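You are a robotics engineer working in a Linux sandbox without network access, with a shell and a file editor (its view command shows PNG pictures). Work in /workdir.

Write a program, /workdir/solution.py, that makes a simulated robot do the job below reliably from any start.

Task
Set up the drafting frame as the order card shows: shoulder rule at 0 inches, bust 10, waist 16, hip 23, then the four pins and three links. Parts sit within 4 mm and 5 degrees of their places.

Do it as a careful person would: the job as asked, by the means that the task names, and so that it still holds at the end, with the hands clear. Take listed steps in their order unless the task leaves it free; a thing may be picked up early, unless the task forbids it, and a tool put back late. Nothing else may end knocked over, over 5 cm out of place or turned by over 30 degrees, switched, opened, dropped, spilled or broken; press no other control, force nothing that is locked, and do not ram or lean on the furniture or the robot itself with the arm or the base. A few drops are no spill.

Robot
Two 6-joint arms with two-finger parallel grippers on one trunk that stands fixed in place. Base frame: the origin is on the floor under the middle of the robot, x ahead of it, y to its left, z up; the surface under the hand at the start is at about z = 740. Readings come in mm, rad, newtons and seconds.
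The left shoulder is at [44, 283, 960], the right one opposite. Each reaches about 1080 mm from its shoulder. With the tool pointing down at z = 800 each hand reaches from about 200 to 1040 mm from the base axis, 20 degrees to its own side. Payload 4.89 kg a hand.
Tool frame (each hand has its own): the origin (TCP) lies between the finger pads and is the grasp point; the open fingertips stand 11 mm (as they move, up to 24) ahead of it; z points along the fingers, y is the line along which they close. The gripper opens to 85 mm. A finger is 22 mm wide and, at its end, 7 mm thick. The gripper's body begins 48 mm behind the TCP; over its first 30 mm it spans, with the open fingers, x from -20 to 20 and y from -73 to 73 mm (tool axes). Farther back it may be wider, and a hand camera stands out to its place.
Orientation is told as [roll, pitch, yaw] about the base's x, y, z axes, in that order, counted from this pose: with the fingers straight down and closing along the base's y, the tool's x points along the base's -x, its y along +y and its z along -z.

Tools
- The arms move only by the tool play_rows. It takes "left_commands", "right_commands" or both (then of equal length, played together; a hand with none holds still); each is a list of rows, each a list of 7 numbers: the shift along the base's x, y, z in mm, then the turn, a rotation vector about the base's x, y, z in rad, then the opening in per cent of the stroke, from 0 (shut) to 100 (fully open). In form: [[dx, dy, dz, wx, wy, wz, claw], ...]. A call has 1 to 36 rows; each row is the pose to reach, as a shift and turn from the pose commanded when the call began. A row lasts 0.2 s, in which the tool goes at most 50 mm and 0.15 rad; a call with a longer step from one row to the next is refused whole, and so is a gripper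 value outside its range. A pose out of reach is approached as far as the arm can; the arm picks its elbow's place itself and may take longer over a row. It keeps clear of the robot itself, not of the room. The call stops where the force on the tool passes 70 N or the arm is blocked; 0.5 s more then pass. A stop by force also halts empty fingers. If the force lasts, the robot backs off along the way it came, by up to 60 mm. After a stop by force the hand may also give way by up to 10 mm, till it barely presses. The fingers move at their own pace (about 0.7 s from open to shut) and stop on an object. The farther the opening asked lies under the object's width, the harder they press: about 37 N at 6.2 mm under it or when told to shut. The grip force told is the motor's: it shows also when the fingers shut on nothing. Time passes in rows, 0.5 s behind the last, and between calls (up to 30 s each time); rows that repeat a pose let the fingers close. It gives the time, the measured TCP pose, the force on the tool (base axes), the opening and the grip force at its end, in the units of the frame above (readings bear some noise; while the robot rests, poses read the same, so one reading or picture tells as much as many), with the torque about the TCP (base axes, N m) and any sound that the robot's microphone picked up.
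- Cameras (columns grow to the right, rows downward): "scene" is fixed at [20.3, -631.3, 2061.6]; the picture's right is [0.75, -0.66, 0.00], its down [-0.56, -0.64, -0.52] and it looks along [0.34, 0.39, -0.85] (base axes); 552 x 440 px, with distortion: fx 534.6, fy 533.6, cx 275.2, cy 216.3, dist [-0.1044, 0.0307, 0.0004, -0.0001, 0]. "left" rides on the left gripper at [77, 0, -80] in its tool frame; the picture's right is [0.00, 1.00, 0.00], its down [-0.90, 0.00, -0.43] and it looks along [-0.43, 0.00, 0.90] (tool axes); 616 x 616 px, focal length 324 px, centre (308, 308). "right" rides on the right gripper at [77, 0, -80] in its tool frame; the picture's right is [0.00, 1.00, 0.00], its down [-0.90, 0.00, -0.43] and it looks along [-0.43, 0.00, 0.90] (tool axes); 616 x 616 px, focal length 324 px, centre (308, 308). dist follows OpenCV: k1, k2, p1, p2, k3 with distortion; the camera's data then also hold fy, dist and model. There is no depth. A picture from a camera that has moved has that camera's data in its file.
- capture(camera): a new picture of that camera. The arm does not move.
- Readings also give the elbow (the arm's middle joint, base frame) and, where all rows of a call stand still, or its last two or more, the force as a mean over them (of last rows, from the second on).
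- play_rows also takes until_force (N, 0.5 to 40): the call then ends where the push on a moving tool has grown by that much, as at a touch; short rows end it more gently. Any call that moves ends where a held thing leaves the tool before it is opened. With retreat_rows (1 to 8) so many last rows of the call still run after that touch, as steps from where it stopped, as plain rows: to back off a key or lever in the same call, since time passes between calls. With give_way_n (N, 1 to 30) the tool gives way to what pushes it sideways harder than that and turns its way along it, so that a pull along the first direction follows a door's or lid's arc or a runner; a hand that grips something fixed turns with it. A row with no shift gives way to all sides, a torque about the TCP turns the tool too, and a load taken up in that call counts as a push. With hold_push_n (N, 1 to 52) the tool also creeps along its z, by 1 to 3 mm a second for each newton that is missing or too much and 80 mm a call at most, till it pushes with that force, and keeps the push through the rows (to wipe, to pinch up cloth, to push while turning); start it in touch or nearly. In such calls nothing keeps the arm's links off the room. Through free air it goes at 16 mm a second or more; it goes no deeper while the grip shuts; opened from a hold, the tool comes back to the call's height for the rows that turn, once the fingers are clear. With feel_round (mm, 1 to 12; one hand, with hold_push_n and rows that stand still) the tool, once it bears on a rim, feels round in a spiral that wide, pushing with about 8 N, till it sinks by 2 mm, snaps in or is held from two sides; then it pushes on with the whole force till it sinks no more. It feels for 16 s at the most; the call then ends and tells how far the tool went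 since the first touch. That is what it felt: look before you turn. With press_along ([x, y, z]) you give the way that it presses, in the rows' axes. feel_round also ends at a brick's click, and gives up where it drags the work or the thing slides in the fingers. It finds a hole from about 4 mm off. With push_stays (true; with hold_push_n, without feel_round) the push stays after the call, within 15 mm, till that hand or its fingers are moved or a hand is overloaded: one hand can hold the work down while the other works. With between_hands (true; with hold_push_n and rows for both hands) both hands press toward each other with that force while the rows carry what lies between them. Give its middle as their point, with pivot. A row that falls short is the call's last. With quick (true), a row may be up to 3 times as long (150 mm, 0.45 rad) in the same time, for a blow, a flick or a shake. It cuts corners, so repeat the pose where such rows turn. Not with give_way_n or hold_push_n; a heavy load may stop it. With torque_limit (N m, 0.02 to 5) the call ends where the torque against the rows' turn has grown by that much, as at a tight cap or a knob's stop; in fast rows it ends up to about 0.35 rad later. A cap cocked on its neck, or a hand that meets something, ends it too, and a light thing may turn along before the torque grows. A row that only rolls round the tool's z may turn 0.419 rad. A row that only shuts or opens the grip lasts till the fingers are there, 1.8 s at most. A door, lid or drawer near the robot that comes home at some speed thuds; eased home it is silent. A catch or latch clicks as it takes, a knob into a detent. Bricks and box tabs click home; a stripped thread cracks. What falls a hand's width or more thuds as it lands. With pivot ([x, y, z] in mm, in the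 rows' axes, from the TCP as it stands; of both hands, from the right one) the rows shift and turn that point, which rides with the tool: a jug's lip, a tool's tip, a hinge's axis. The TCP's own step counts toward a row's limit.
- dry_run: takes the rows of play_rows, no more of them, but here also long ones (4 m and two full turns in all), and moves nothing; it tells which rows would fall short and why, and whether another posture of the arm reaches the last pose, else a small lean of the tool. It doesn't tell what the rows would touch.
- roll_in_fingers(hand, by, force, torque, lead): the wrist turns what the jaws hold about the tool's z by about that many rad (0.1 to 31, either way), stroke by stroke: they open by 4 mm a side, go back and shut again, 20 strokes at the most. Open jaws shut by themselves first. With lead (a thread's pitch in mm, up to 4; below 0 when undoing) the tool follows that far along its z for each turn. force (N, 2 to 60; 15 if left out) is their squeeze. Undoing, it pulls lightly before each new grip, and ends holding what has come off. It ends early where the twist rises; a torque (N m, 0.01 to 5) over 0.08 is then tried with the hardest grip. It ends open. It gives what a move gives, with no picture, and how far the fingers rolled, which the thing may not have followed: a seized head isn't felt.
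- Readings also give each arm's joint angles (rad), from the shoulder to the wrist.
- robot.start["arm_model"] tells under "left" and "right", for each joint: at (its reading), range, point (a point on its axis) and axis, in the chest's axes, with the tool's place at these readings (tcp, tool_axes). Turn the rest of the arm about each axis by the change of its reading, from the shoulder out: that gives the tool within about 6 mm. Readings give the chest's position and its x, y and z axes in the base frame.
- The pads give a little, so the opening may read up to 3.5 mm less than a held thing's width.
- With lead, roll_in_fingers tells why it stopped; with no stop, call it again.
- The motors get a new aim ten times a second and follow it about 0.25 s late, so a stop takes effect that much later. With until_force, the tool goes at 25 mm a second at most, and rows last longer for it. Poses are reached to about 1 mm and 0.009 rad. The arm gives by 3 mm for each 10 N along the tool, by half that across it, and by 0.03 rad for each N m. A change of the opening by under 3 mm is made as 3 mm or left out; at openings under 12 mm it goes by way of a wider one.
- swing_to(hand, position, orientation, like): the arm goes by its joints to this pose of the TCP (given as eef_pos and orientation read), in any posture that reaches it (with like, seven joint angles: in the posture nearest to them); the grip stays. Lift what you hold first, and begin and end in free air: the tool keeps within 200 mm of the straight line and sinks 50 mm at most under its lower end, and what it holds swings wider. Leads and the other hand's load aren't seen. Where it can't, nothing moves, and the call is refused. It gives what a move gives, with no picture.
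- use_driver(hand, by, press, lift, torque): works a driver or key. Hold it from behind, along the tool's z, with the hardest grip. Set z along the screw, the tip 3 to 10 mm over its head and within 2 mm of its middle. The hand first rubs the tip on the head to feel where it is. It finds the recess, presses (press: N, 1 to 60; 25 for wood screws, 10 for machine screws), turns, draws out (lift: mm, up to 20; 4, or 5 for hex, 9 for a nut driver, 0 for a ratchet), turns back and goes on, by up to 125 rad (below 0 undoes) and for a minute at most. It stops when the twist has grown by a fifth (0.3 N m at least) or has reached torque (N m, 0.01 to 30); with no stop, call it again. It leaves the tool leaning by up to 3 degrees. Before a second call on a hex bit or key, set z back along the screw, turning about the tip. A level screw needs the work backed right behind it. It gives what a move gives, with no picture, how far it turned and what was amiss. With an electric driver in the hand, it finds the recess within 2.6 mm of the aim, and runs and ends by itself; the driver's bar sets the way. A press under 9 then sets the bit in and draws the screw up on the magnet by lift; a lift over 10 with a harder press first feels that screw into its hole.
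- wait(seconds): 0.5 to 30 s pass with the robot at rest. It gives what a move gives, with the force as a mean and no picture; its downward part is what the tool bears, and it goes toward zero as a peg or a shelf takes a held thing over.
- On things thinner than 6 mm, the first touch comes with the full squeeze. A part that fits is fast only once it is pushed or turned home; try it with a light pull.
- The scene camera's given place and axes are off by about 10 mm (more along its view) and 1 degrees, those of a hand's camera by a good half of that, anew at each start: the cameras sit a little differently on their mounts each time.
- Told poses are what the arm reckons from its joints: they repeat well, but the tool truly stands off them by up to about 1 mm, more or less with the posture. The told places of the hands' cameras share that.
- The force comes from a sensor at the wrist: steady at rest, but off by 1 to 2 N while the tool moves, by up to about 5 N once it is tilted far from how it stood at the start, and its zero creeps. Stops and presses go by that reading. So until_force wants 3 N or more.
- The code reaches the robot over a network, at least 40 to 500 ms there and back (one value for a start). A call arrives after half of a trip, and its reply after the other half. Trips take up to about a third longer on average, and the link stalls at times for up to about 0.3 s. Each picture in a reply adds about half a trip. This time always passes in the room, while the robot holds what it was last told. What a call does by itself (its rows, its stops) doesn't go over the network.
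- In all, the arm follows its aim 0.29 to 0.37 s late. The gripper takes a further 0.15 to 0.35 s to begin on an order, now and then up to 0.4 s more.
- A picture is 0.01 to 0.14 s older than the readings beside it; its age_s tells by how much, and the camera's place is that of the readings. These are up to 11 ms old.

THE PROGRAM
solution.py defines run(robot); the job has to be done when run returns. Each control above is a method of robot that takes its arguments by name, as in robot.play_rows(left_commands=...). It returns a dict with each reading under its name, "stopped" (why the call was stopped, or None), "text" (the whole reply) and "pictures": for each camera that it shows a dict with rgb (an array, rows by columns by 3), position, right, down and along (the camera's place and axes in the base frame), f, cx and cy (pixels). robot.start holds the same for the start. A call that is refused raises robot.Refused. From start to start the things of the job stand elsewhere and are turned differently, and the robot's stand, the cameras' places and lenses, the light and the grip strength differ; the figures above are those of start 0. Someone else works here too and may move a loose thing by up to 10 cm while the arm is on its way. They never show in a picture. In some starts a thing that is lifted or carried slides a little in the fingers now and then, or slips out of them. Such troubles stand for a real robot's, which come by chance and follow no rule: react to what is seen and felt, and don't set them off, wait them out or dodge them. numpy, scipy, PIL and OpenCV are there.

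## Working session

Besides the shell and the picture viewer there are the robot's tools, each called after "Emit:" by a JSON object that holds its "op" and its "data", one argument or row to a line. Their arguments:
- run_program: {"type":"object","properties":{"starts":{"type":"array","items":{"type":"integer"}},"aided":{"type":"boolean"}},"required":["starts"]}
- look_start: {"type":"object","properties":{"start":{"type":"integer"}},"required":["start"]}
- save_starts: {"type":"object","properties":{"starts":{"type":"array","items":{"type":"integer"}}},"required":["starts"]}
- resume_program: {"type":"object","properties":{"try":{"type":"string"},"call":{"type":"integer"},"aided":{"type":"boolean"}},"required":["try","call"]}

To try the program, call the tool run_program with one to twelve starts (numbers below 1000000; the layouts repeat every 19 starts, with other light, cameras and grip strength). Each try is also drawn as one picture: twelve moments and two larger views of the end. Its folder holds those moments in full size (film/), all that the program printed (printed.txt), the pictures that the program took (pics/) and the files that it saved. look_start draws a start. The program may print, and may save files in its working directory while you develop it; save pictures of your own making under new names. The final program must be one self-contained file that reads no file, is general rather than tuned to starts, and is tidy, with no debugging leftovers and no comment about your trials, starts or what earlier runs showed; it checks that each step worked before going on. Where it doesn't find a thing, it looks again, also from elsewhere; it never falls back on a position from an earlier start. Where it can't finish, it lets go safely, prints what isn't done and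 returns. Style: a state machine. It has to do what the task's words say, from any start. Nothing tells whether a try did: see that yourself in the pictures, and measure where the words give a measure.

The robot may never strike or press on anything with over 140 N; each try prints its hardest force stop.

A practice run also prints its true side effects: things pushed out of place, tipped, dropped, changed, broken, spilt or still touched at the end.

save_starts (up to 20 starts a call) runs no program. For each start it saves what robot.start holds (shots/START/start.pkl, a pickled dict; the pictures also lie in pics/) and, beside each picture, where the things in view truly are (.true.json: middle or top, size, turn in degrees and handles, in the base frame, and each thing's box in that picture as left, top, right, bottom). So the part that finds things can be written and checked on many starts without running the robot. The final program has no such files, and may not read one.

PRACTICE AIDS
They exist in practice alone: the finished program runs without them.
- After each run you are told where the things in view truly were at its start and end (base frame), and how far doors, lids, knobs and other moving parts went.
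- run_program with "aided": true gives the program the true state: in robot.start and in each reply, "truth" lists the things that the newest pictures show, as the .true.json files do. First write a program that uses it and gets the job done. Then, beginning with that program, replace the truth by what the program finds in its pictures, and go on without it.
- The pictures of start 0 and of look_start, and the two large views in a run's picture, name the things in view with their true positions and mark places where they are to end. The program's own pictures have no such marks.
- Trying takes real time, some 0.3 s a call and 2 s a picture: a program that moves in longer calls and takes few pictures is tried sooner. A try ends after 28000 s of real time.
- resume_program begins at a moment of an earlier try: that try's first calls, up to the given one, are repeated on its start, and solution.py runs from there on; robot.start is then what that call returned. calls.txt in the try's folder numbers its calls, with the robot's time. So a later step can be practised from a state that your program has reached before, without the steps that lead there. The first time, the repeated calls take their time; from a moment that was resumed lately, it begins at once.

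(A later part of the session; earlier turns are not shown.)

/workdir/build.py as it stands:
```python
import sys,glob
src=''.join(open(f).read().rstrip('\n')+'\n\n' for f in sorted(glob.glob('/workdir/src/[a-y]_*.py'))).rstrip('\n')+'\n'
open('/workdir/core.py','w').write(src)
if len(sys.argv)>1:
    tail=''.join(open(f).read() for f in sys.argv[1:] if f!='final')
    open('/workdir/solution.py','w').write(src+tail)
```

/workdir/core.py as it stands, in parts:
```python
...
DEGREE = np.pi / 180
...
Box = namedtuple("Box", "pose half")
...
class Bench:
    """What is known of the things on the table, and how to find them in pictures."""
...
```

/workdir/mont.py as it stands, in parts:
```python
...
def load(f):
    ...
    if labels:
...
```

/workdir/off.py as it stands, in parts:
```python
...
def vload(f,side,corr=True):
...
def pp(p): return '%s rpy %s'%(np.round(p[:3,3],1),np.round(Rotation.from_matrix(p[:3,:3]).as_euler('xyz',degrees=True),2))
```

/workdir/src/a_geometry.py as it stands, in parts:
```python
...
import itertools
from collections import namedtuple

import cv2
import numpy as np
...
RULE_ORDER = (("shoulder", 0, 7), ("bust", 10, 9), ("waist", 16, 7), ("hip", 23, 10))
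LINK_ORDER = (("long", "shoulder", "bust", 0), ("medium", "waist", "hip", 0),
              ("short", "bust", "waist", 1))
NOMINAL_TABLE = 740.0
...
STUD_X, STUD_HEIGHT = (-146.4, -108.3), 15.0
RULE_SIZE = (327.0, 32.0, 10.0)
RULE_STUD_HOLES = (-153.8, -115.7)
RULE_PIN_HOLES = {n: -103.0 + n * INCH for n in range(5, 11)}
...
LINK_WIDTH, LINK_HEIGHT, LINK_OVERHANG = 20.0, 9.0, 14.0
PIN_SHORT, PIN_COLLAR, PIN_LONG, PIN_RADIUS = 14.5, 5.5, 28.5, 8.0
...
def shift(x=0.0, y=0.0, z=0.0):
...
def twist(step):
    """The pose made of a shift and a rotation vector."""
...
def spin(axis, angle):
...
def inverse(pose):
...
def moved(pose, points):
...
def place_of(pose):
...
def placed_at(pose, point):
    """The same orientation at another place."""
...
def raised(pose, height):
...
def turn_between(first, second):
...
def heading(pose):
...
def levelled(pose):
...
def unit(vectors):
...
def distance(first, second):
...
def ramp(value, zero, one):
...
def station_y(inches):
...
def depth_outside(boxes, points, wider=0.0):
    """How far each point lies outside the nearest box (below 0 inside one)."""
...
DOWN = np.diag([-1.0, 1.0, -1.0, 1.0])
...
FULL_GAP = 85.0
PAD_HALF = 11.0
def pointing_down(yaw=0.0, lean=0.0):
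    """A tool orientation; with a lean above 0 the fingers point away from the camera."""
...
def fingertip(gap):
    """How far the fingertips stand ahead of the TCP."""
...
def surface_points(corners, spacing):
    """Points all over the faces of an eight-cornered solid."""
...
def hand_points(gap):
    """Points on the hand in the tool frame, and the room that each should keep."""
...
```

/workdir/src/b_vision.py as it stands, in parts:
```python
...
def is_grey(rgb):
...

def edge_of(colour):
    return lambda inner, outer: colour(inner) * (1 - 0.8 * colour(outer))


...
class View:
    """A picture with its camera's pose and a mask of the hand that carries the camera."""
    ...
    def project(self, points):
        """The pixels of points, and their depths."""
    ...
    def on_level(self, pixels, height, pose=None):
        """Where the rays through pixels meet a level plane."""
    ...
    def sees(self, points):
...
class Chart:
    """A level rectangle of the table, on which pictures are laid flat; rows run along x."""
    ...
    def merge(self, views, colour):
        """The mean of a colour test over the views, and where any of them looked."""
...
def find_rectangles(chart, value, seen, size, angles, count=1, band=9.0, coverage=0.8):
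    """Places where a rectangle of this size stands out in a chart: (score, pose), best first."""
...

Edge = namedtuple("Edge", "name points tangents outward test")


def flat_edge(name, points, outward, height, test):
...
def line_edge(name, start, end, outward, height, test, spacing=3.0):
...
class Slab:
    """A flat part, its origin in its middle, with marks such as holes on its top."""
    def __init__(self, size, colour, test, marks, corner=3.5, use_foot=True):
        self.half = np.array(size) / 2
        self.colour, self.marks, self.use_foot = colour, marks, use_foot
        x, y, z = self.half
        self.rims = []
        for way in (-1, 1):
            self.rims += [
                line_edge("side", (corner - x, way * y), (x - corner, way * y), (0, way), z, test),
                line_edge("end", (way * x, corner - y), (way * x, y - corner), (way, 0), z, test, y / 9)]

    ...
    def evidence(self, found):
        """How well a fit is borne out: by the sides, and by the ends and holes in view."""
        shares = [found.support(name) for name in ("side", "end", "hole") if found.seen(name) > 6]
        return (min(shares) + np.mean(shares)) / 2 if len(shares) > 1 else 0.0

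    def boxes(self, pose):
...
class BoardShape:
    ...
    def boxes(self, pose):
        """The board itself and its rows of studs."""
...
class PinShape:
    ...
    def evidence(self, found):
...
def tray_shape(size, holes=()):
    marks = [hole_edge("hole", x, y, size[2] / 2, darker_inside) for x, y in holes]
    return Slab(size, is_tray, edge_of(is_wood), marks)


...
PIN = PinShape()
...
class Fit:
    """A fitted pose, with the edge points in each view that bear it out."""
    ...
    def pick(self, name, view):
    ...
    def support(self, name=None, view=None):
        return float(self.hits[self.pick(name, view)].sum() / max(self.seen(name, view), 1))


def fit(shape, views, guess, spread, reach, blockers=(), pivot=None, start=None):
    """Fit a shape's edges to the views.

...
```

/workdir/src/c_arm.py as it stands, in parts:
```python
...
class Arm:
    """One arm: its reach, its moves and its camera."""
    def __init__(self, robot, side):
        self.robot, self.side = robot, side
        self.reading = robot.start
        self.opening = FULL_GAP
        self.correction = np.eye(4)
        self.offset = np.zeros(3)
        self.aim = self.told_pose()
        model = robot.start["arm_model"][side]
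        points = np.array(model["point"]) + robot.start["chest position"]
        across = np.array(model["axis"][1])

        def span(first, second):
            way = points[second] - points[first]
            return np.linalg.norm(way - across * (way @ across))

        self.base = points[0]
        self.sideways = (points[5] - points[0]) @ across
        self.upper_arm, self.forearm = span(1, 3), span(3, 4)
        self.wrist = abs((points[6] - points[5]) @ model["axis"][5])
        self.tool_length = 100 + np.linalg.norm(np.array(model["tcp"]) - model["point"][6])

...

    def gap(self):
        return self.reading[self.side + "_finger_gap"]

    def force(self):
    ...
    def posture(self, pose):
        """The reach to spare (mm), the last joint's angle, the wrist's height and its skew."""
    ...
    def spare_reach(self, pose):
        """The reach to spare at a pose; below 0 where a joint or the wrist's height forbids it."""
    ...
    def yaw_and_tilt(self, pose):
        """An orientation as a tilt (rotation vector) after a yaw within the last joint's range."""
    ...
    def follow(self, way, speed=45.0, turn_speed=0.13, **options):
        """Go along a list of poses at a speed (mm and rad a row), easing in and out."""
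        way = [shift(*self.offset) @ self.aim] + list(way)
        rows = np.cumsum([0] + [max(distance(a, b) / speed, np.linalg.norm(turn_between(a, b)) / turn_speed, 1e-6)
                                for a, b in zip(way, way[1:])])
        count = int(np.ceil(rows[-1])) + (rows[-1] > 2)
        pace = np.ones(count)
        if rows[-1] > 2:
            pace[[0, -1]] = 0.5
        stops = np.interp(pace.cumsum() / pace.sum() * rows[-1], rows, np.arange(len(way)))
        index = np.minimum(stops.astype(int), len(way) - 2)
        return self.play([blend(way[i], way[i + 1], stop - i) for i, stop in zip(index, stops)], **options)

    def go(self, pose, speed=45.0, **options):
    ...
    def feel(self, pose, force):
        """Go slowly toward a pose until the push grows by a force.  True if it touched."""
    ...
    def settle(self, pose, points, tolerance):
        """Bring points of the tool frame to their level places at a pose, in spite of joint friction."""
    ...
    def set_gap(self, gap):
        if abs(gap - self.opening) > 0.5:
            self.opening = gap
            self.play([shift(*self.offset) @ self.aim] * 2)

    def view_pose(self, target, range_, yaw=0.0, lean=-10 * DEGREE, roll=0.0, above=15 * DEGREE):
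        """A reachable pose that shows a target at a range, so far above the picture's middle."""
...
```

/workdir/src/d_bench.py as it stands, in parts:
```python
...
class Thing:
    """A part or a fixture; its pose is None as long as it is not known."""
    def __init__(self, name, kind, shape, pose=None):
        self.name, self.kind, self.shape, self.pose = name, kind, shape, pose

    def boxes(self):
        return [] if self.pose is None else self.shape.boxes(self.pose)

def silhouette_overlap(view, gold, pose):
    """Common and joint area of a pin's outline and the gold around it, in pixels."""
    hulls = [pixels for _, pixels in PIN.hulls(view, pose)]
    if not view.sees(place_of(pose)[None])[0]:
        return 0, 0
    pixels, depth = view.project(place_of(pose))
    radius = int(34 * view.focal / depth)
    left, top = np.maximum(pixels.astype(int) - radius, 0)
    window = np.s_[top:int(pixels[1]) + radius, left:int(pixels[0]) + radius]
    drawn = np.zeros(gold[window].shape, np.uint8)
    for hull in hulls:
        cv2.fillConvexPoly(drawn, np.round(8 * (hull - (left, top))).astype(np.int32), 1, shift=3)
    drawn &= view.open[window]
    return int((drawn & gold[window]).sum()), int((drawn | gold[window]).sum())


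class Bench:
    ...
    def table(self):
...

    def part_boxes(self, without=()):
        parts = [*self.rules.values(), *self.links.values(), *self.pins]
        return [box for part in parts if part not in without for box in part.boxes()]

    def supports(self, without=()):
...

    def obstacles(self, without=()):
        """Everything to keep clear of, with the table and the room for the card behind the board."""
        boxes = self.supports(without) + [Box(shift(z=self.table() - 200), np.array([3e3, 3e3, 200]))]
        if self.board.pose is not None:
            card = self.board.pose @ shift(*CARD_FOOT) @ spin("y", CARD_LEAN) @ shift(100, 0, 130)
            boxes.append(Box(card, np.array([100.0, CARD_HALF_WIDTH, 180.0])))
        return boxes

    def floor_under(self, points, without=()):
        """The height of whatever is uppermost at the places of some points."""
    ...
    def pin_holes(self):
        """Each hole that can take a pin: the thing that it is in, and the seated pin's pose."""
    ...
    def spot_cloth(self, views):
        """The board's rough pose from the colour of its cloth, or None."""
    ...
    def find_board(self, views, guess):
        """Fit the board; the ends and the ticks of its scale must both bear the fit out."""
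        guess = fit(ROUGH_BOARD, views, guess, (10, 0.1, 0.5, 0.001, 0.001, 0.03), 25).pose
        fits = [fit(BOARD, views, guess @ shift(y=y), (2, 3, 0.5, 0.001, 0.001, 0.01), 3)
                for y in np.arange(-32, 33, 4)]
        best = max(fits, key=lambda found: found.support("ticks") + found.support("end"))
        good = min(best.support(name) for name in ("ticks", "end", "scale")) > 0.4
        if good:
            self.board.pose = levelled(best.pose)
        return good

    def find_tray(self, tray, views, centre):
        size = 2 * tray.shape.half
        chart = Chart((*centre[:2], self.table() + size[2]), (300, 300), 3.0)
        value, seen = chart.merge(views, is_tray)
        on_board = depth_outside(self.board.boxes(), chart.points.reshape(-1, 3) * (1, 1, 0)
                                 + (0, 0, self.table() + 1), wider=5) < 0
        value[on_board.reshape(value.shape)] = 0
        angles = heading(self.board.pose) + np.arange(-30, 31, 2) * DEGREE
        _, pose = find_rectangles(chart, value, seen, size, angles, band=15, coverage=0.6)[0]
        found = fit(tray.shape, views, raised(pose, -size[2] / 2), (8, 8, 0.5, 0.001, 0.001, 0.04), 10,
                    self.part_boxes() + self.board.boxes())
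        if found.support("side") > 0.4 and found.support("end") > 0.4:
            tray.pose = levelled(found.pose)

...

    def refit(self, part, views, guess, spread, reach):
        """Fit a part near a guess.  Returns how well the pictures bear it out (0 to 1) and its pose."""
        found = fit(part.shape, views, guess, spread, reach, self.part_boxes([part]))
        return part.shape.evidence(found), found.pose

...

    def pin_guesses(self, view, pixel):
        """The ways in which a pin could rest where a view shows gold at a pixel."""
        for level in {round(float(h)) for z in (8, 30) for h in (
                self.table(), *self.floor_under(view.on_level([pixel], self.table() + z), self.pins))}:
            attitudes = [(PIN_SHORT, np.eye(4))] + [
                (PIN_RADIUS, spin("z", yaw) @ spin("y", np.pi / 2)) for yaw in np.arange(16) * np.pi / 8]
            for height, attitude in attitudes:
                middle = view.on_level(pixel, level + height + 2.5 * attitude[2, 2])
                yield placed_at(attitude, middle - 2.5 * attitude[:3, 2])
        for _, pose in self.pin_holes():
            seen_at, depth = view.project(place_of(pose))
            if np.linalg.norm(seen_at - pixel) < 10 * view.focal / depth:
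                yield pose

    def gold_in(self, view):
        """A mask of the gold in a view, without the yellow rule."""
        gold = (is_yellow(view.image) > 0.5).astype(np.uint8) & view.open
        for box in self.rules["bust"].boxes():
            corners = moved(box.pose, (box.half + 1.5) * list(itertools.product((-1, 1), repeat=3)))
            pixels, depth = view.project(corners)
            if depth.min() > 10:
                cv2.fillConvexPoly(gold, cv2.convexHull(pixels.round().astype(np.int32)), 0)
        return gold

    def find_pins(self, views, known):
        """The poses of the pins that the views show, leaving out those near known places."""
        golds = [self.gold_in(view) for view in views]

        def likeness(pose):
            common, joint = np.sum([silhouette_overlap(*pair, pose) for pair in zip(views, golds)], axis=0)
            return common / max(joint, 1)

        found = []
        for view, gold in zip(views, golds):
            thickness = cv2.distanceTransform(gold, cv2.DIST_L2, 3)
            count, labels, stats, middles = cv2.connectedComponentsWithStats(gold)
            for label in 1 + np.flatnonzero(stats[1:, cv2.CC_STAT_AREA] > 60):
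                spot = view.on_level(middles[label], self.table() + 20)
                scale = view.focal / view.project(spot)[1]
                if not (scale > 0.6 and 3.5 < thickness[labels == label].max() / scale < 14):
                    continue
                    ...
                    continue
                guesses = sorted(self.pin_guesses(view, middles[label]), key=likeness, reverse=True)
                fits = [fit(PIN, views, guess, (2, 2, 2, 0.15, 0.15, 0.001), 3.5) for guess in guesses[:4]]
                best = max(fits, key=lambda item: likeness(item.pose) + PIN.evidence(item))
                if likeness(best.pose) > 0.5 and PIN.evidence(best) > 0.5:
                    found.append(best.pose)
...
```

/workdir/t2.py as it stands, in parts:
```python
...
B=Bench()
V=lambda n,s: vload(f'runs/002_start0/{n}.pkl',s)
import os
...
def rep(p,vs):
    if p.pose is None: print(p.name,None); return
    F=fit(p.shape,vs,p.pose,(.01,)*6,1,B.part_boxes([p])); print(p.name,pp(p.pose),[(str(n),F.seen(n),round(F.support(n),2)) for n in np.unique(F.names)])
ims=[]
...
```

View /workdir/tmp/m.png

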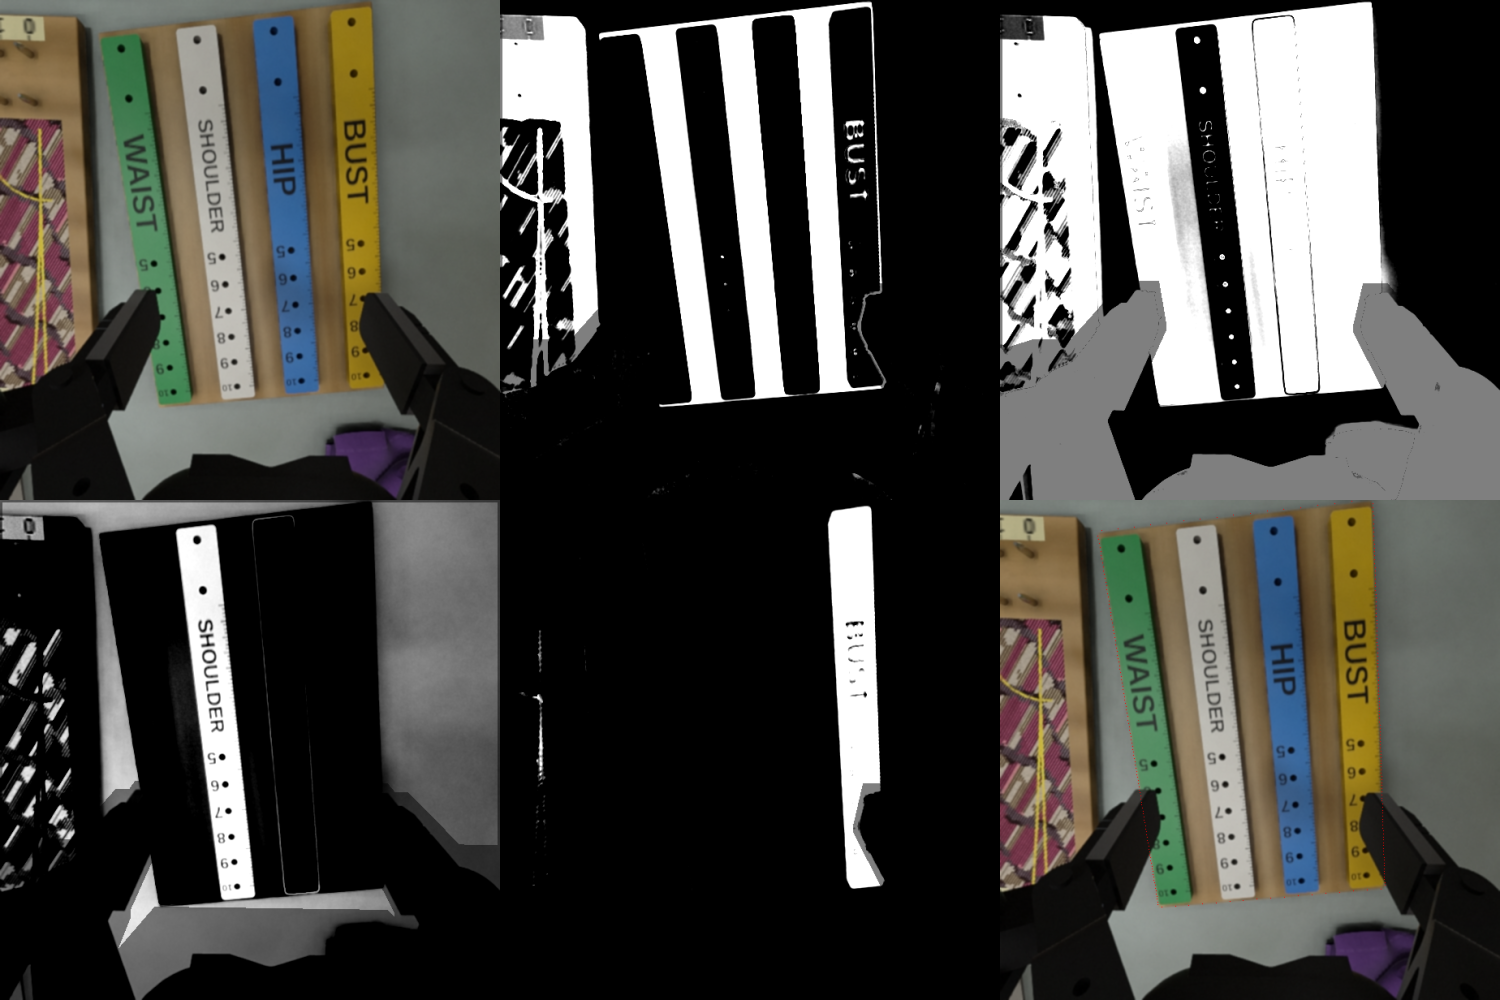

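View /workdir/tmp/m2.png

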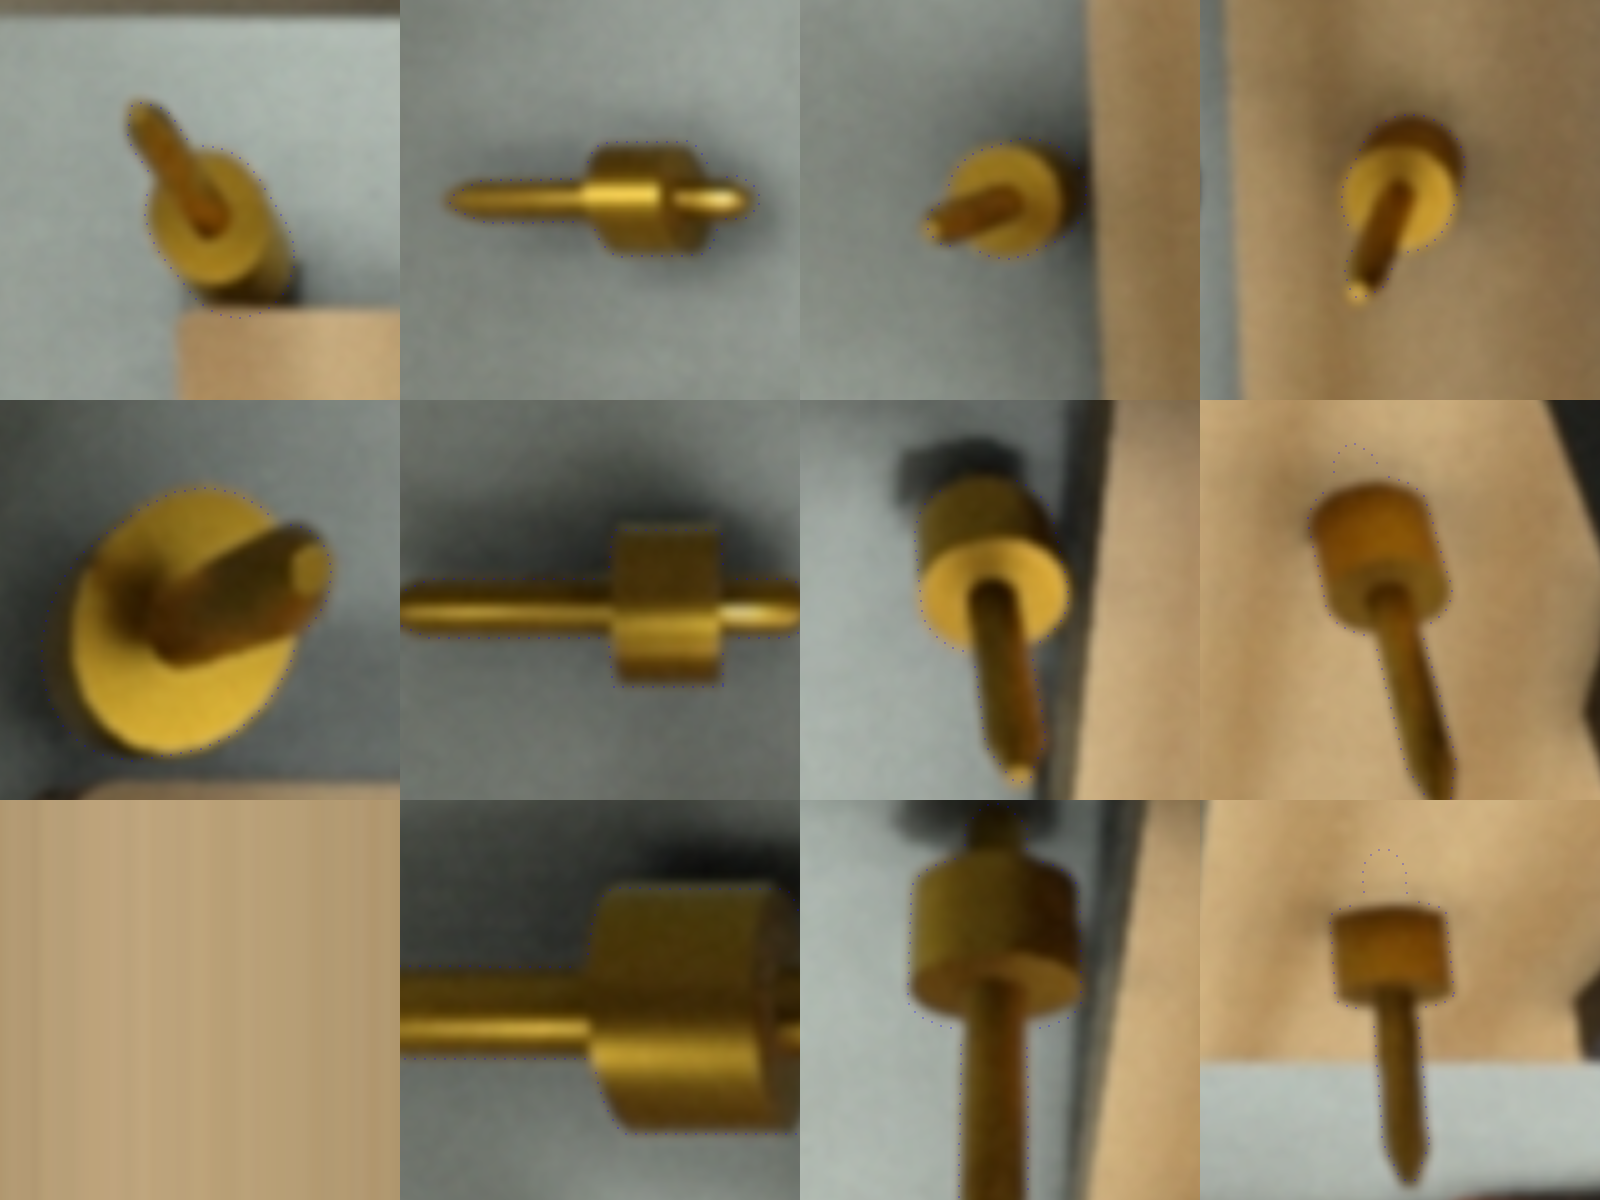

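```bash
cd /workdir && python3 - <<'E'
p='/workdir/src/b_vision.py'; s=open(p).read()
s=s.replace("""                line_edge("end", (way * x, corner - y), (way * x, y - corner), (way, 0), z, test, y / 9)]""",
"""                line_edge(ENDS[way > 0], (way * x, corner - y), (way * x, y - corner), (way, 0), z, test, y / 9)]""")
s=s.replace("""Edge = namedtuple("Edge", "name points tangents outward test")
""","""Edge = namedtuple("Edge", "name points tangents outward test")
ENDS = ("near end", "far end")
""")
s=s.replace("""("side", "end", "hole") if found.seen(name) > 6]""","""("side", "hole", *ENDS) if found.seen(name) > 5]""")
s=s.replace("""        return float(self.hits[self.pick(name, view)].sum() / max(self.seen(name, view), 1))
""","""        return float(self.hits[self.pick(name, view)].sum() / max(self.seen(name, view), 1))

    def merit(self):
        return int(self.hits.sum() - (~self.hits).sum())
""")
s=s.replace("""    return Slab(size, is_tray, edge_of(is_wood), marks)""","""    return Slab(size, is_tray, tray_edge, marks)""")
s=s.replace("""def edge_of(colour):""","""def tray_edge(inner, outer):
    return is_grey(outer) * (1 - is_grey(inner))


def edge_of(colour):""")
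open(p,'w').write(s)
p='/workdir/src/d_bench.py'; s=open(p).read()
s=s.replace("""    def obstacles(self, without=()):""","""    def blockers(self, without=()):
        \"\"\"What can hide an edge; the trays are sunk a little, so as not to hide what lies on them.\"\"\"
        trays = self.rule_tray.boxes() + self.link_tray.boxes()
        return [Box(raised(box.pose, -1.5), box.half) for box in trays] + self.part_boxes(without)

    def obstacles(self, without=()):""")
s=s.replace("""min(best.support(name) for name in ("ticks", "end", "scale")) > 0.4""","""best.support("ticks") > 0.15 and min(best.support("end"), best.support("scale")) > 0.4""")
s=s.replace("""        _, pose = find_rectangles(chart, value, seen, size, angles, band=15, coverage=0.6)[0]
""","""        score, pose = find_rectangles(chart, value, seen, size, angles, band=15, coverage=0.6)[0]
""")
s=s.replace("""        if found.support("side") > 0.4 and found.support("end") > 0.4:
""","""        if score > 0.5 and found.support() > 0.4:
""")
a=s.index("    def refit("); b=s.index("    def pin_guesses")
s=s[:a]+'''    def refit(self, part, views, guess, spread, reach, **options):
        return fit(part.shape, views, guess, spread, reach, self.blockers([part]), **options)

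    def find_slab(self, part, views, centre):
        """Look for a rule or a link around a place; returns its pose, or None.

        Links differ only in their lengths, so both ends of a link have to be seen.
        """
        size = 2 * part.shape.half
        chart = Chart((*centre[:2], self.table() + 22), (330, 330), 2.0)
        value, seen = chart.merge(views, part.shape.colour)
        fits = []
        for score, pose in find_rectangles(chart, value, seen, size, np.arange(0, 180, 2.5) * DEGREE, count=4):
            for turn in (0, np.pi) if part.kind == "rule" else (0,):
                if score > 0.15:
                    guess = raised(pose, -size[2] / 2) @ spin("z", turn)
                    guess = fit(part.shape, views, guess, (8, 6, 6, 0.02, 0.04, 0.04), 9).pose
                    fits.append(self.refit(part, views, guess, (3, 3, 4, 0.15, 0.04, 0.02), 3))
        fits = [found for found in fits if part.shape.evidence(found) > 0.5
                and sum(found.seen(end) > 5 for end in ENDS) >= (1 if part.kind == "rule" else 2)]
        return max(fits, key=Fit.merit).pose if fits else None

'''+s[b:]
s=s.replace("""                fits = [fit(PIN, views, guess, (2, 2, 2, 0.15, 0.15, 0.001), 3.5) for guess in guesses[:4]]
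""","""                fits = [fit(PIN, views, guess, pin_spread(guess, 2.0), 3.5, self.blockers(self.pins))
                        for guess in guesses[:4]]
""")
s=s.replace('''def silhouette_overlap(''','''def pin_spread(pose, far):
    """How far off the pose of a pin at rest may be, in its own axes; a lying pin's x points down."""
    if abs(pose[2, 2]) > 0.7:
        return far, far, 0.5, 0.02, 0.02, 0.001
    return 0.5, far, far, 0.1 * far, 0.03, 0.001


def silhouette_overlap(''')
open(p,'w').write(s)
E
sed -i 's/B.find_slab(r,\[v\],\(([-0-9,]*)\))/r.pose=B.find_slab(r,[v],\1)/; s/B.part_boxes(\[p\])/B.blockers([p])/' t2.py; python3 build.py && python3 t2.py | tail -n +14
```

```text
[('scale', 422, 0.92), ('cloth', 952, 0.91), ('ticks', 406, 0.43), ('end', 14, 1.0)]
rule tray [608.8 528.9 743.8] rpy [0.   0.   6.51] [('far end', 17, 0.06), ('near end', 16, 1.0), ('side', 165, 0.97)]
shoulder rule None
bust rule [598.9 621.2 757.6] rpy [-0.39 -0.14  6.49] [('far end', 14, 1.0), ('hole', 72, 1.0), ('near end', 14, 1.0), ('side', 73, 1.0)]
waist rule [620.1 436.5 757.3] rpy [ 0.95 -0.06  6.5 ] [('far end', 14, 1.0), ('hole', 89, 1.0), ('near end', 14, 1.0), ('side', 80, 0.93)]
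hip rule [606.1 560.  757.4] rpy [0.75 0.04 6.52] [('far end', 14, 1.0), ('hole', 112, 1.0), ('near end', 14, 1.0), ('side', 106, 1.0)]
1.7747371196746826
rule tray [608.8 528.9 743.8] rpy [0.   0.   6.51] [('near end', 13, 0.69), ('side', 6, 1.0)]
shoulder rule None
bust rule None
waist rule None
hip rule None
1.725294828414917
link tray [ 601.  -403.8  748.6] rpy [ 0.    0.   -0.29] [('far end', 17, 1.0), ('hole', 56, 0.75), ('near end', 17, 0.88), ('side', 164, 0.99)]
long link [ 600.3 -325.2  759.8] rpy [ 4.26 -0.93 -0.52] [('far end', 9, 0.89), ('hole', 28, 0.96), ('near end', 9, 1.0), ('side', 103, 1.0)]
medium link [ 600.8 -425.4  760.6] rpy [ 6.47 -0.13 -0.29] [('far end', 9, 0.89), ('hole', 28, 0.89), ('near end', 9, 1.0), ('side', 140, 0.77)]
short link [ 601.  -375.9  761. ] rpy [ 0.34  0.23 -0.19] [('far end', 9, 1.0), ('hole', 28, 0.96), ('near end', 9, 1.0), ('side', 118, 1.0)]
pin [ 435.7 -491.8  754.3] rpy [ 0.25 -0.23 -0.  ] [('collar', 38, 0.79), ('shaft', 15, 0.93)]
   axis [-0. -0.  1.]
pin [ 519.7 -540.5  747.8] rpy [ -0.25  89.45 -89.65] [('collar', 31, 0.61), ('shaft', 37, 0.78)]
   axis [ 0.01 -1.    0.01]
pin [ 574.4 -510.6  754.4] rpy [-0.86 -0.19  0.  ] [('collar', 34, 0.76), ('shaft', 6, 0.67)]
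   axis [-0.    0.02  1.  ]
pin [ 664.5 -473.8  754.5] rpy [-0.55 -0.31  0.  ] [('collar', 16, 1.0), ('shaft', 12, 0.75)]
   axis [-0.01  0.01  1.  ]
1.266484022140503
link tray [ 601.  -403.8  748.6] rpy [ 0.    0.   -0.29] [('far end', 1, 0.0), ('hole', 51, 0.73), ('near end', 8, 1.0), ('side', 69, 0.59)]
long link None
medium link None
short link None
pin [ 436.1 -492.3  754.2] rpy [ 0.05 -0.63 -0.  ] [('collar', 70, 0.64), ('shaft', 14, 0.79)]
   axis [-0.01 -0.    1.  ]
pin [ 521.1 -540.6  747.6] rpy [  0.84  87.8  -90.81] [('collar', 38, 0.45), ('shaft', 67, 0.91)]
   axis [-0.03 -1.    0.04]
pin [ 575.7 -510.6  754.2] rpy [-0.31  0.41 -0.  ] [('collar', 40, 0.82), ('shaft', 27, 0.67)]
   axis [0.01 0.01 1.  ]
pin [ 673.1 -468.9  754.5] rpy [ 0.04  0.04 -0.  ] [('collar', 19, 1.0), ('shaft', 14, 1.0)]
   axis [ 0. -0.  1.]
1.1890332698822021
```

```bash
cd /workdir && cat > t3.py <<'E'
from off import *
V=lambda n,s: vload(f'runs/002_start0/{n}.pkl',s)
B=Bench()
def rep(F): print(pp(F.pose),[(str(n),F.seen(n),round(F.support(n),2)) for n in np.unique(F.names)],F.merit())
ims=[]
for n in ('rules1','rules2','rules3'):
  v=V(n,'left')
  for name,P in (('shoulder',(613,498)),('bust',(599,621)),('waist',(620,437)),('hip',(606,560))):
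    P=shift(*P,757)@spin('z',6.5*DEGREE)
    for foot in (False,True):
        S=B.rules[name].shape; S.use_foot=foot
        F=fit(S,[v],P,(3,3,4,.15,.04,.02),3); print(n,name,foot,end=' '); rep(F)
v=V('rules1','left')
part=B.rules['shoulder']; size=2*part.shape.half
chart = Chart((609,520, 762), (330, 330), 2.0)
value, seen = chart.merge([v], part.shape.colour)
for s,p in find_rectangles(chart, value, seen, size, np.arange(0, 180, 2.5) * DEGREE, count=4): print(s,pp(p))
E
python3 t3.py
```

```text
rules1 shoulder False [613.  498.  757.7] rpy [-0.35 -0.11  6.51] [('far end', 14, 1.0), ('hole', 112, 1.0), ('near end', 14, 1.0), ('side', 106, 1.0)] 246
rules1 shoulder True [613.  498.  757.7] rpy [-0.89 -0.09  6.51] [('far end', 14, 1.0), ('hole', 112, 1.0), ('near end', 14, 1.0), ('side', 212, 1.0)] 352
rules1 bust False [598.9 621.2 757.6] rpy [-0.29 -0.15  6.48] [('far end', 14, 1.0), ('hole', 72, 1.0), ('near end', 14, 1.0), ('side', 73, 1.0)] 173
rules1 bust True [598.9 621.3 757.6] rpy [-0.36 -0.12  6.54] [('far end', 14, 1.0), ('hole', 72, 1.0), ('near end', 14, 1.0), ('side', 179, 1.0)] 279
rules1 waist False [620.1 436.5 757.3] rpy [ 0.96 -0.05  6.5 ] [('far end', 14, 1.0), ('hole', 89, 1.0), ('near end', 14, 1.0), ('side', 80, 0.93)] 185
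rules1 waist True [620.1 436.5 757.3] rpy [ 0.91 -0.04  6.49] [('far end', 14, 1.0), ('hole', 89, 1.0), ('near end', 14, 1.0), ('side', 186, 0.87)] 255
rules1 hip False [606.1 560.  757.4] rpy [0.82 0.04 6.52] [('far end', 14, 1.0), ('hole', 112, 1.0), ('near end', 14, 1.0), ('side', 106, 1.0)] 246
rules1 hip True [606.1 560.  757.4] rpy [1.1  0.03 6.52] [('far end', 14, 1.0), ('hole', 112, 1.0), ('near end', 14, 1.0), ('side', 212, 1.0)] 352
rules2 shoulder False [613.  498.2 757.8] rpy [ 2.81 -0.21  6.49] [('hole', 28, 1.0), ('near end', 14, 1.0), ('side', 114, 1.0)] 156
rules2 shoulder True [613.  498.2 757.8] rpy [ 2.81 -0.21  6.49] [('hole', 28, 1.0), ('near end', 14, 1.0), ('side', 114, 1.0)] 156
rules2 bust False [599. 621. 757.] rpy [0.  0.  6.5] [] 0
rules2 bust True [599.  621.2 757.4] rpy [-0.38 -0.15  6.54] [('side', 24, 1.0)] 24
rules2 waist False [620.2 436.3 757. ] rpy [-0.24 -0.15  6.6 ] [('hole', 28, 1.0), ('near end', 14, 1.0), ('side', 40, 1.0)] 82
rules2 waist True [621.  431.9 748. ] rpy [-8.83  0.38  6.37] [('hole', 28, 0.57), ('near end', 14, 1.0), ('side', 108, 0.87)] 98
rules2 hip False [605.9 559.5 757.5] rpy [ 0.81 -0.28  6.31] [('hole', 32, 1.0), ('near end', 14, 1.0), ('side', 34, 1.0)] 80
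rules2 hip True [605.9 559.5 757.5] rpy [ 0.79 -0.24  6.35] [('hole', 32, 1.0), ('near end', 14, 1.0), ('side', 81, 0.59)] 61
rules3 shoulder False [613.2 498.3 757.2] rpy [ 0.21 -0.02  6.51] [('far end', 14, 1.0), ('hole', 84, 1.0), ('side', 36, 1.0)] 134
rules3 shoulder True [613.2 498.4 757.1] rpy [ 0.22 -0.06  6.48] [('far end', 14, 1.0), ('hole', 84, 1.0), ('side', 91, 0.93)] 177
rules3 bust False [599. 621. 757.] rpy [0.  0.  6.5] [] 0
rules3 bust True [599. 621. 757.] rpy [0.  0.  6.5] [] 0
rules3 waist False [620.3 436.7 757.3] rpy [0.59 0.06 6.5 ] [('far end', 14, 1.0), ('hole', 84, 1.0), ('side', 56, 1.0)] 154
rules3 waist True [620.2 436.9 757.7] rpy [0.04 0.2  6.45] [('far end', 14, 1.0), ('hole', 84, 1.0), ('side', 111, 1.0)] 209
rules3 hip False [606.3 560.3 756.5] rpy [-0.03 -0.26  6.33] [('hole', 56, 1.0), ('side', 17, 1.0)] 73
rules3 hip True [606.2 560.1 756.7] rpy [-0.14 -0.18  6.42] [('hole', 56, 1.0), ('side', 60, 0.88)] 102
0.6802307367324829 [629.6 500.7 762. ] rpy [0.  0.  7.5]
0.42629826068878174 [464.7 481.  762. ] rpy [0.  0.  7.5]
0.37259915471076965 [654.7 409.7 762. ] rpy [0. 0. 5.]
0.3558185398578644 [792.4 520.1 762. ] rpy [0.  0.  7.5]
```

```bash
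cd /workdir && python3 - <<'E'
p='/workdir/src/d_bench.py'; s=open(p).read()
a=s.index("    def refit("); b=s.index("    def pin_guesses")
s=s[:a]+'''    def refit(self, part, views, guess, spread, reach, **options):
        return fit(part.shape, views, guess, spread, reach, self.blockers([part]), **options)

    def refit_at_rest(self, part, views, guess, reach):
        """Fit a loose part near a guess; a rule or link is taken to lie flat unless a tilt fits better."""
        if part.kind == "pin":
            return self.refit(part, views, guess, pin_spread(guess, reach), reach)
        free = self.refit(part, views, guess, (reach, reach, 3, 0.15, 0.03, 0.02), reach)
        flat = levelled(free.pose)
        floor = np.percentile(self.floor_under(footprint(part, flat), [part]), 90)
        if abs(floor + part.shape.half[2] - flat[2, 3]) < 3:
            flat[2, 3] = floor + part.shape.half[2]
        flat = self.refit(part, views, flat, (2, 2, 0.4, 0.003, 0.002, 0.02), 2.5)
        return flat if flat.merit() > 0.85 * free.merit() else free

    def find_slab(self, part, views, centre):
        """Look for a rule or a link around a place; returns its pose, or None.

        Links differ only in their lengths, so both ends of a link have to be seen.
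        """
        size, is_rule = 2 * part.shape.half, part.kind == "rule"
        chart = Chart((*centre[:2], self.table() + 22), (330, 330), 2.0)
        value, seen = chart.merge(views, part.shape.colour)
        places = find_rectangles(chart, value, seen, size, np.arange(0, 180, 2.5) * DEGREE, count=4)
        fits = []
        for score, pose in places:
            if score < max(0.15, 0.5 * places[0][0]):
                break
            guesses = [raised(pose, -size[2] / 2) @ shift(x) @ spin("z", turn)
                       for x in (0, -14, 14) for turn in (0, np.pi)[:1 + is_rule]]
            rough = max((fit(part.shape, views, guess, (8, 6, 6, 0.02, 0.04, 0.04), 9) for guess in guesses),
                        key=Fit.merit)
            fits.append(self.refit_at_rest(part, views, rough.pose, 4))
        fits = [found for found in fits if part.shape.evidence(found) > 0.5
                and sum(found.seen(end) > 5 for end in ENDS) >= 2 - is_rule]
        return max(fits, key=Fit.merit).pose if fits else None

'''+s[b:]
a=s.index("    def pin_guesses"); b=s.index("    def gold_in")
s=s[:a]+'''    def pin_guesses(self, view, pixel):
        """The ways in which a pin could rest where a view shows gold at a pixel."""
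        attitudes = [(PIN_SHORT, np.eye(4))] + [
            (PIN_RADIUS, spin("z", yaw) @ spin("y", np.pi / 2)) for yaw in np.arange(16) * np.pi / 8]
        spots = np.array([view.on_level(pixel, self.table() + z) for z in (8, 20, 35)])
        solid = self.blockers(self.pins)
        for level in {self.table(), *self.floor_under(spots, self.pins)}:
            for height, attitude in attitudes:
                middle = view.on_level(pixel, level + height + 2.5 * attitude[2, 2]) - 2.5 * attitude[:3, 2]
                if depth_outside(solid, middle[None] - (0, 0, 3))[0] > 0:
                    yield placed_at(attitude, middle)
        for _, pose in self.pin_holes():
            seen_at, depth = view.project(place_of(pose))
            if np.linalg.norm(seen_at - pixel) < 12 * view.focal / depth:
                yield pose

'''+s[b:]
s=s.replace('''def pin_spread(''','''def footprint(part, pose):
    """Points all over the underside of a rule or link."""
    x, y, z = part.shape.half
    return moved(pose, [(u, v, -z) for u in np.linspace(-x, x, 65) for v in (-y, 0, y)])


def pin_spread(''')
s=s.replace('''    def part_boxes(self, without=()):
        parts = [*self.rules.values(), *self.links.values(), *self.pins]
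        return [box for part in parts if part not in without for box in part.boxes()]
''','''    def slabs(self):
        return [*self.rules.values(), *self.links.values()]

    def things(self):
        return [self.board, self.rule_tray, self.link_tray, *self.slabs(), *self.pins]

    def part_boxes(self, without=()):
        return [box for part in self.slabs() + self.pins if part not in without for box in part.boxes()]
''')
s=s.replace('''        self.name, self.kind, self.shape, self.pose = name, kind, shape, pose
''','''        self.name, self.kind, self.shape, self.pose = name, kind, shape, pose
        self.placed = False
''')
s=s.replace('''        """Fit the board; the ends and the ticks of its scale must both bear the fit out."""''','''        """The board's pose, if both the ends and the ticks of its scale bear it out, or None."""''')
s=s.replace('''        if good:
            self.board.pose = levelled(best.pose)
        return good
''','''        return levelled(best.pose) if good else None
''')
s=s.replace("(8, 8, 0.5, 0.001, 0.001, 0.04), 10,","(8, 8, 0.1, 0.001, 0.001, 0.04), 10,")
s+='''
    def update(self, views, centre):
        """Bring what is known of the loose things up to date with views of a place."""
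        for tray, side in ((self.rule_tray, 1), (self.link_tray, -1)):
            if 380 < side * moved(inverse(self.board.pose), centre)[1] < 620:
                self.find_tray(tray, views, centre)
        for part in self.slabs():
            if not part.placed and part.pose is not None and views[0].sees(place_of(part.pose)[None])[0]:
                found = self.refit_at_rest(part, views, part.pose, 4)
                part.pose = found.pose if part.shape.evidence(found) > 0.5 else None
        for part in self.slabs():
            if part.pose is None:
                part.pose = self.find_slab(part, views, centre)
        self.pins = [pin for pin in self.pins if pin.placed or (
            pin.pose is not None and np.linalg.norm(place_of(pin.pose)[:2] - centre[:2]) > 200)]
        known = [place_of(pin.pose) for pin in self.pins]
        self.pins += [Thing("pin", "pin", PIN, pose) for pose in self.find_pins(views, known)]
'''
open(p,'w').write(s)

p='/workdir/src/a_geometry.py'; s=open(p).read()
s=s.replace("from collections import namedtuple\n","from collections import namedtuple\nfrom enum import Enum, auto\n")
open(p,'w').write(s)
p='/workdir/src/c_arm.py'; s=open(p).read()
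s=s.replace('''    def gap(self):''','''    def commanded(self):
        return shift(*self.offset) @ self.aim

    def gap(self):''')
s=s.replace("way = [shift(*self.offset) @ self.aim] + list(way)","way = [self.commanded()] + list(way)")
s=s.replace("self.play([shift(*self.offset) @ self.aim] * 2)","self.play([self.commanded()] * 2)")
s=s.replace("""        self.correction = np.eye(4)
""","""        self.correction = np.eye(4)
        self.board = None
""")
s=s.replace("""        self.robot, self.side = robot, side
""","""        self.robot, self.side = robot, side
        self.sign = 1 if side == "left" else -1
""")
open(p,'w').write(s)
E
cat > src/e_plan.py <<'E'

# ------------------------------------------------------------------ planning

# A grip is the tool's pose in the part's frame, with the opening on the way in and out.
# Only a grip that lets the camera see the holes can be used to fit a part in its place.
Grip = namedtuple("Grip", "pose width gap cost for_fitting")

# A site is a pose for a part, the thing by which it is found, and how far the part sinks in.
Site = namedtuple("Site", "pose anchor entry")

Move = namedtuple("Move", "cost arm grip pick site place")

STAGING_COST = 6.0


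def low_corner(width, lean):
    """The pad's lowest corner from the TCP, in a level frame with the camera on its -x side."""
    return moved(pointing_down(0, lean), (PAD_HALF * np.sign(lean), 0, fingertip(width)))


def slab_grips(part):
    half = part.shape.half
    width = 2 * half[1]
    if part.kind == "rule":
        near = RULE_STUD_HOLES[0] + 85
        holds = [(near, 0, 0, 0.0, True), (near + 14, 0, 0, 0.6, True), (near - 14, 0, 0, 0.8, True)]
        holds += [(x, yaw, 0, 1.0 + abs(x) / 100, False) for x in (0, -45, 45, -90, 90) for yaw in (0, np.pi)]
    else:
        near = min(0, LINK_OVERHANG + 88 - half[0])
        holds = [(near, 0, 0, 0.0, True), (near / 2, 0, -12 * DEGREE, 0.6, True),
                 (0, 0, -22 * DEGREE, 1.4, True), (near - 28, 0, 0, 0.8, True)]
        holds += [(x, 0, 0, 1.0 + abs(x) / 100, False) for x in (0, 30, 60)]
    grips = []
    for (x, yaw, lean, cost, for_fitting), (clear, room, extra) in itertools.product(
            holds, ((1.5, 16, 0.0), (1.5, 8, 1.0), (3.5, 12, 1.0), (5.0, 8, 2.5))):
        corner = low_corner(width, lean)
        tool = shift(x - fingertip(width) * np.sin(lean), 0, clear - half[2] - corner[2])
        grips.append(Grip(tool @ pointing_down(yaw, lean), width, width + room, cost + extra, for_fitting))
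    return grips


def pin_grips():
    """Grips on the collar: from above, leaning for more reach, and aslant for a lying pin."""
    width, low = 2 * PIN_RADIUS, 1.3 - PIN_COLLAR
    holds = [(0, (x, 0, low), 0.15 * abs(x)) for x in (0, -4, 4)] + [(0, (0, 0, low + 3.5), 2.0)]
    holds += [(lean, (-5 * np.sign(lean), 0, low), cost)
              for lean, cost in ((15, 1.0), (26, 1.8), (-20, 2.0), (-35, 3.0))]
    holds += [(-60, (4.0, 0, -8.0), 4.0)]
    grips = []
    for (lean, corner, cost), (room, extra) in itertools.product(holds, ((16, 0.0), (8, 1.0))):
        tool = shift(*(corner - low_corner(width, lean * DEGREE))) @ pointing_down(0, lean * DEGREE)
        grips.append(Grip(tool, width, width + room, cost + extra, lean > -45))
    return grips


def like_poses(part, pose):
    """The poses that a part's symmetry makes alike."""
    count = {"rule": 1, "link": 2, "pin": 24}[part.kind]
    if part.kind == "pin" and abs(pose[2, 2]) < 0.7:
        across = unit(np.cross([0, 0, 1], pose[:3, 2]))
        pose = pose.copy()
        pose[:3, 0], pose[:3, 1] = np.cross(across, pose[:3, 2]), across
        count = 2
    return [pose @ spin("z", turn) for turn in np.arange(count) * 2 * np.pi / count]


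def key_points(part):
    """The points of a part that have to meet studs, pins or a hole, in its own frame."""
    if part.kind == "pin":
        return np.array([(0, 0, -PIN_SHORT)])
    x, _, z = part.shape.half
    xs = RULE_STUD_HOLES if part.kind == "rule" else (LINK_OVERHANG - x, x - LINK_OVERHANG)
    return np.array([(u, 0, -z) for u in xs])


def outline_points(part):
    """Points all over a part, in its own frame."""
    signs = np.array(list(itertools.product((-1, 1), repeat=3))).reshape(2, 2, 2, 3)
    return np.vstack([moved(box.pose, surface_points(signs * box.half, 8.0))
                      for box in part.shape.boxes(np.eye(4))])


def boxes_near(boxes, points, margin):
    low, high = points.min(axis=0) - margin, points.max(axis=0) + margin
    spans = [np.abs(box.pose[:3, :3]) @ box.half for box in boxes]
    return [box for box, span in zip(boxes, spans)
            if (box.pose[:3, 3] + span > low).all() and (box.pose[:3, 3] - span < high).all()]


def hand_is_clear(tool, gaps, boxes, wider):
    for gap in gaps:
        points, room = hand_points(round(gap))
        points = moved(tool, points)
        if (depth_outside(boxes_near(boxes, points, 15), points, wider) < room).any():
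            return False
    return True


class Planner:
    """Chooses arms, grips, stopping places and ways through the air."""

    def __init__(self, bench, arms):
        self.bench, self.arms = bench, arms

    def hold_at(self, arm, part, pose, grip, boxes):
        """The cheapest way for an arm to hold a part at a pose: (cost, the part's pose) or None."""
        options = []
        for like in like_poses(part, pose):
            tool = like @ grip.pose
            spare = min(arm.spare_reach(tool), arm.spare_reach(raised(tool, 55)))
            if spare > 6:
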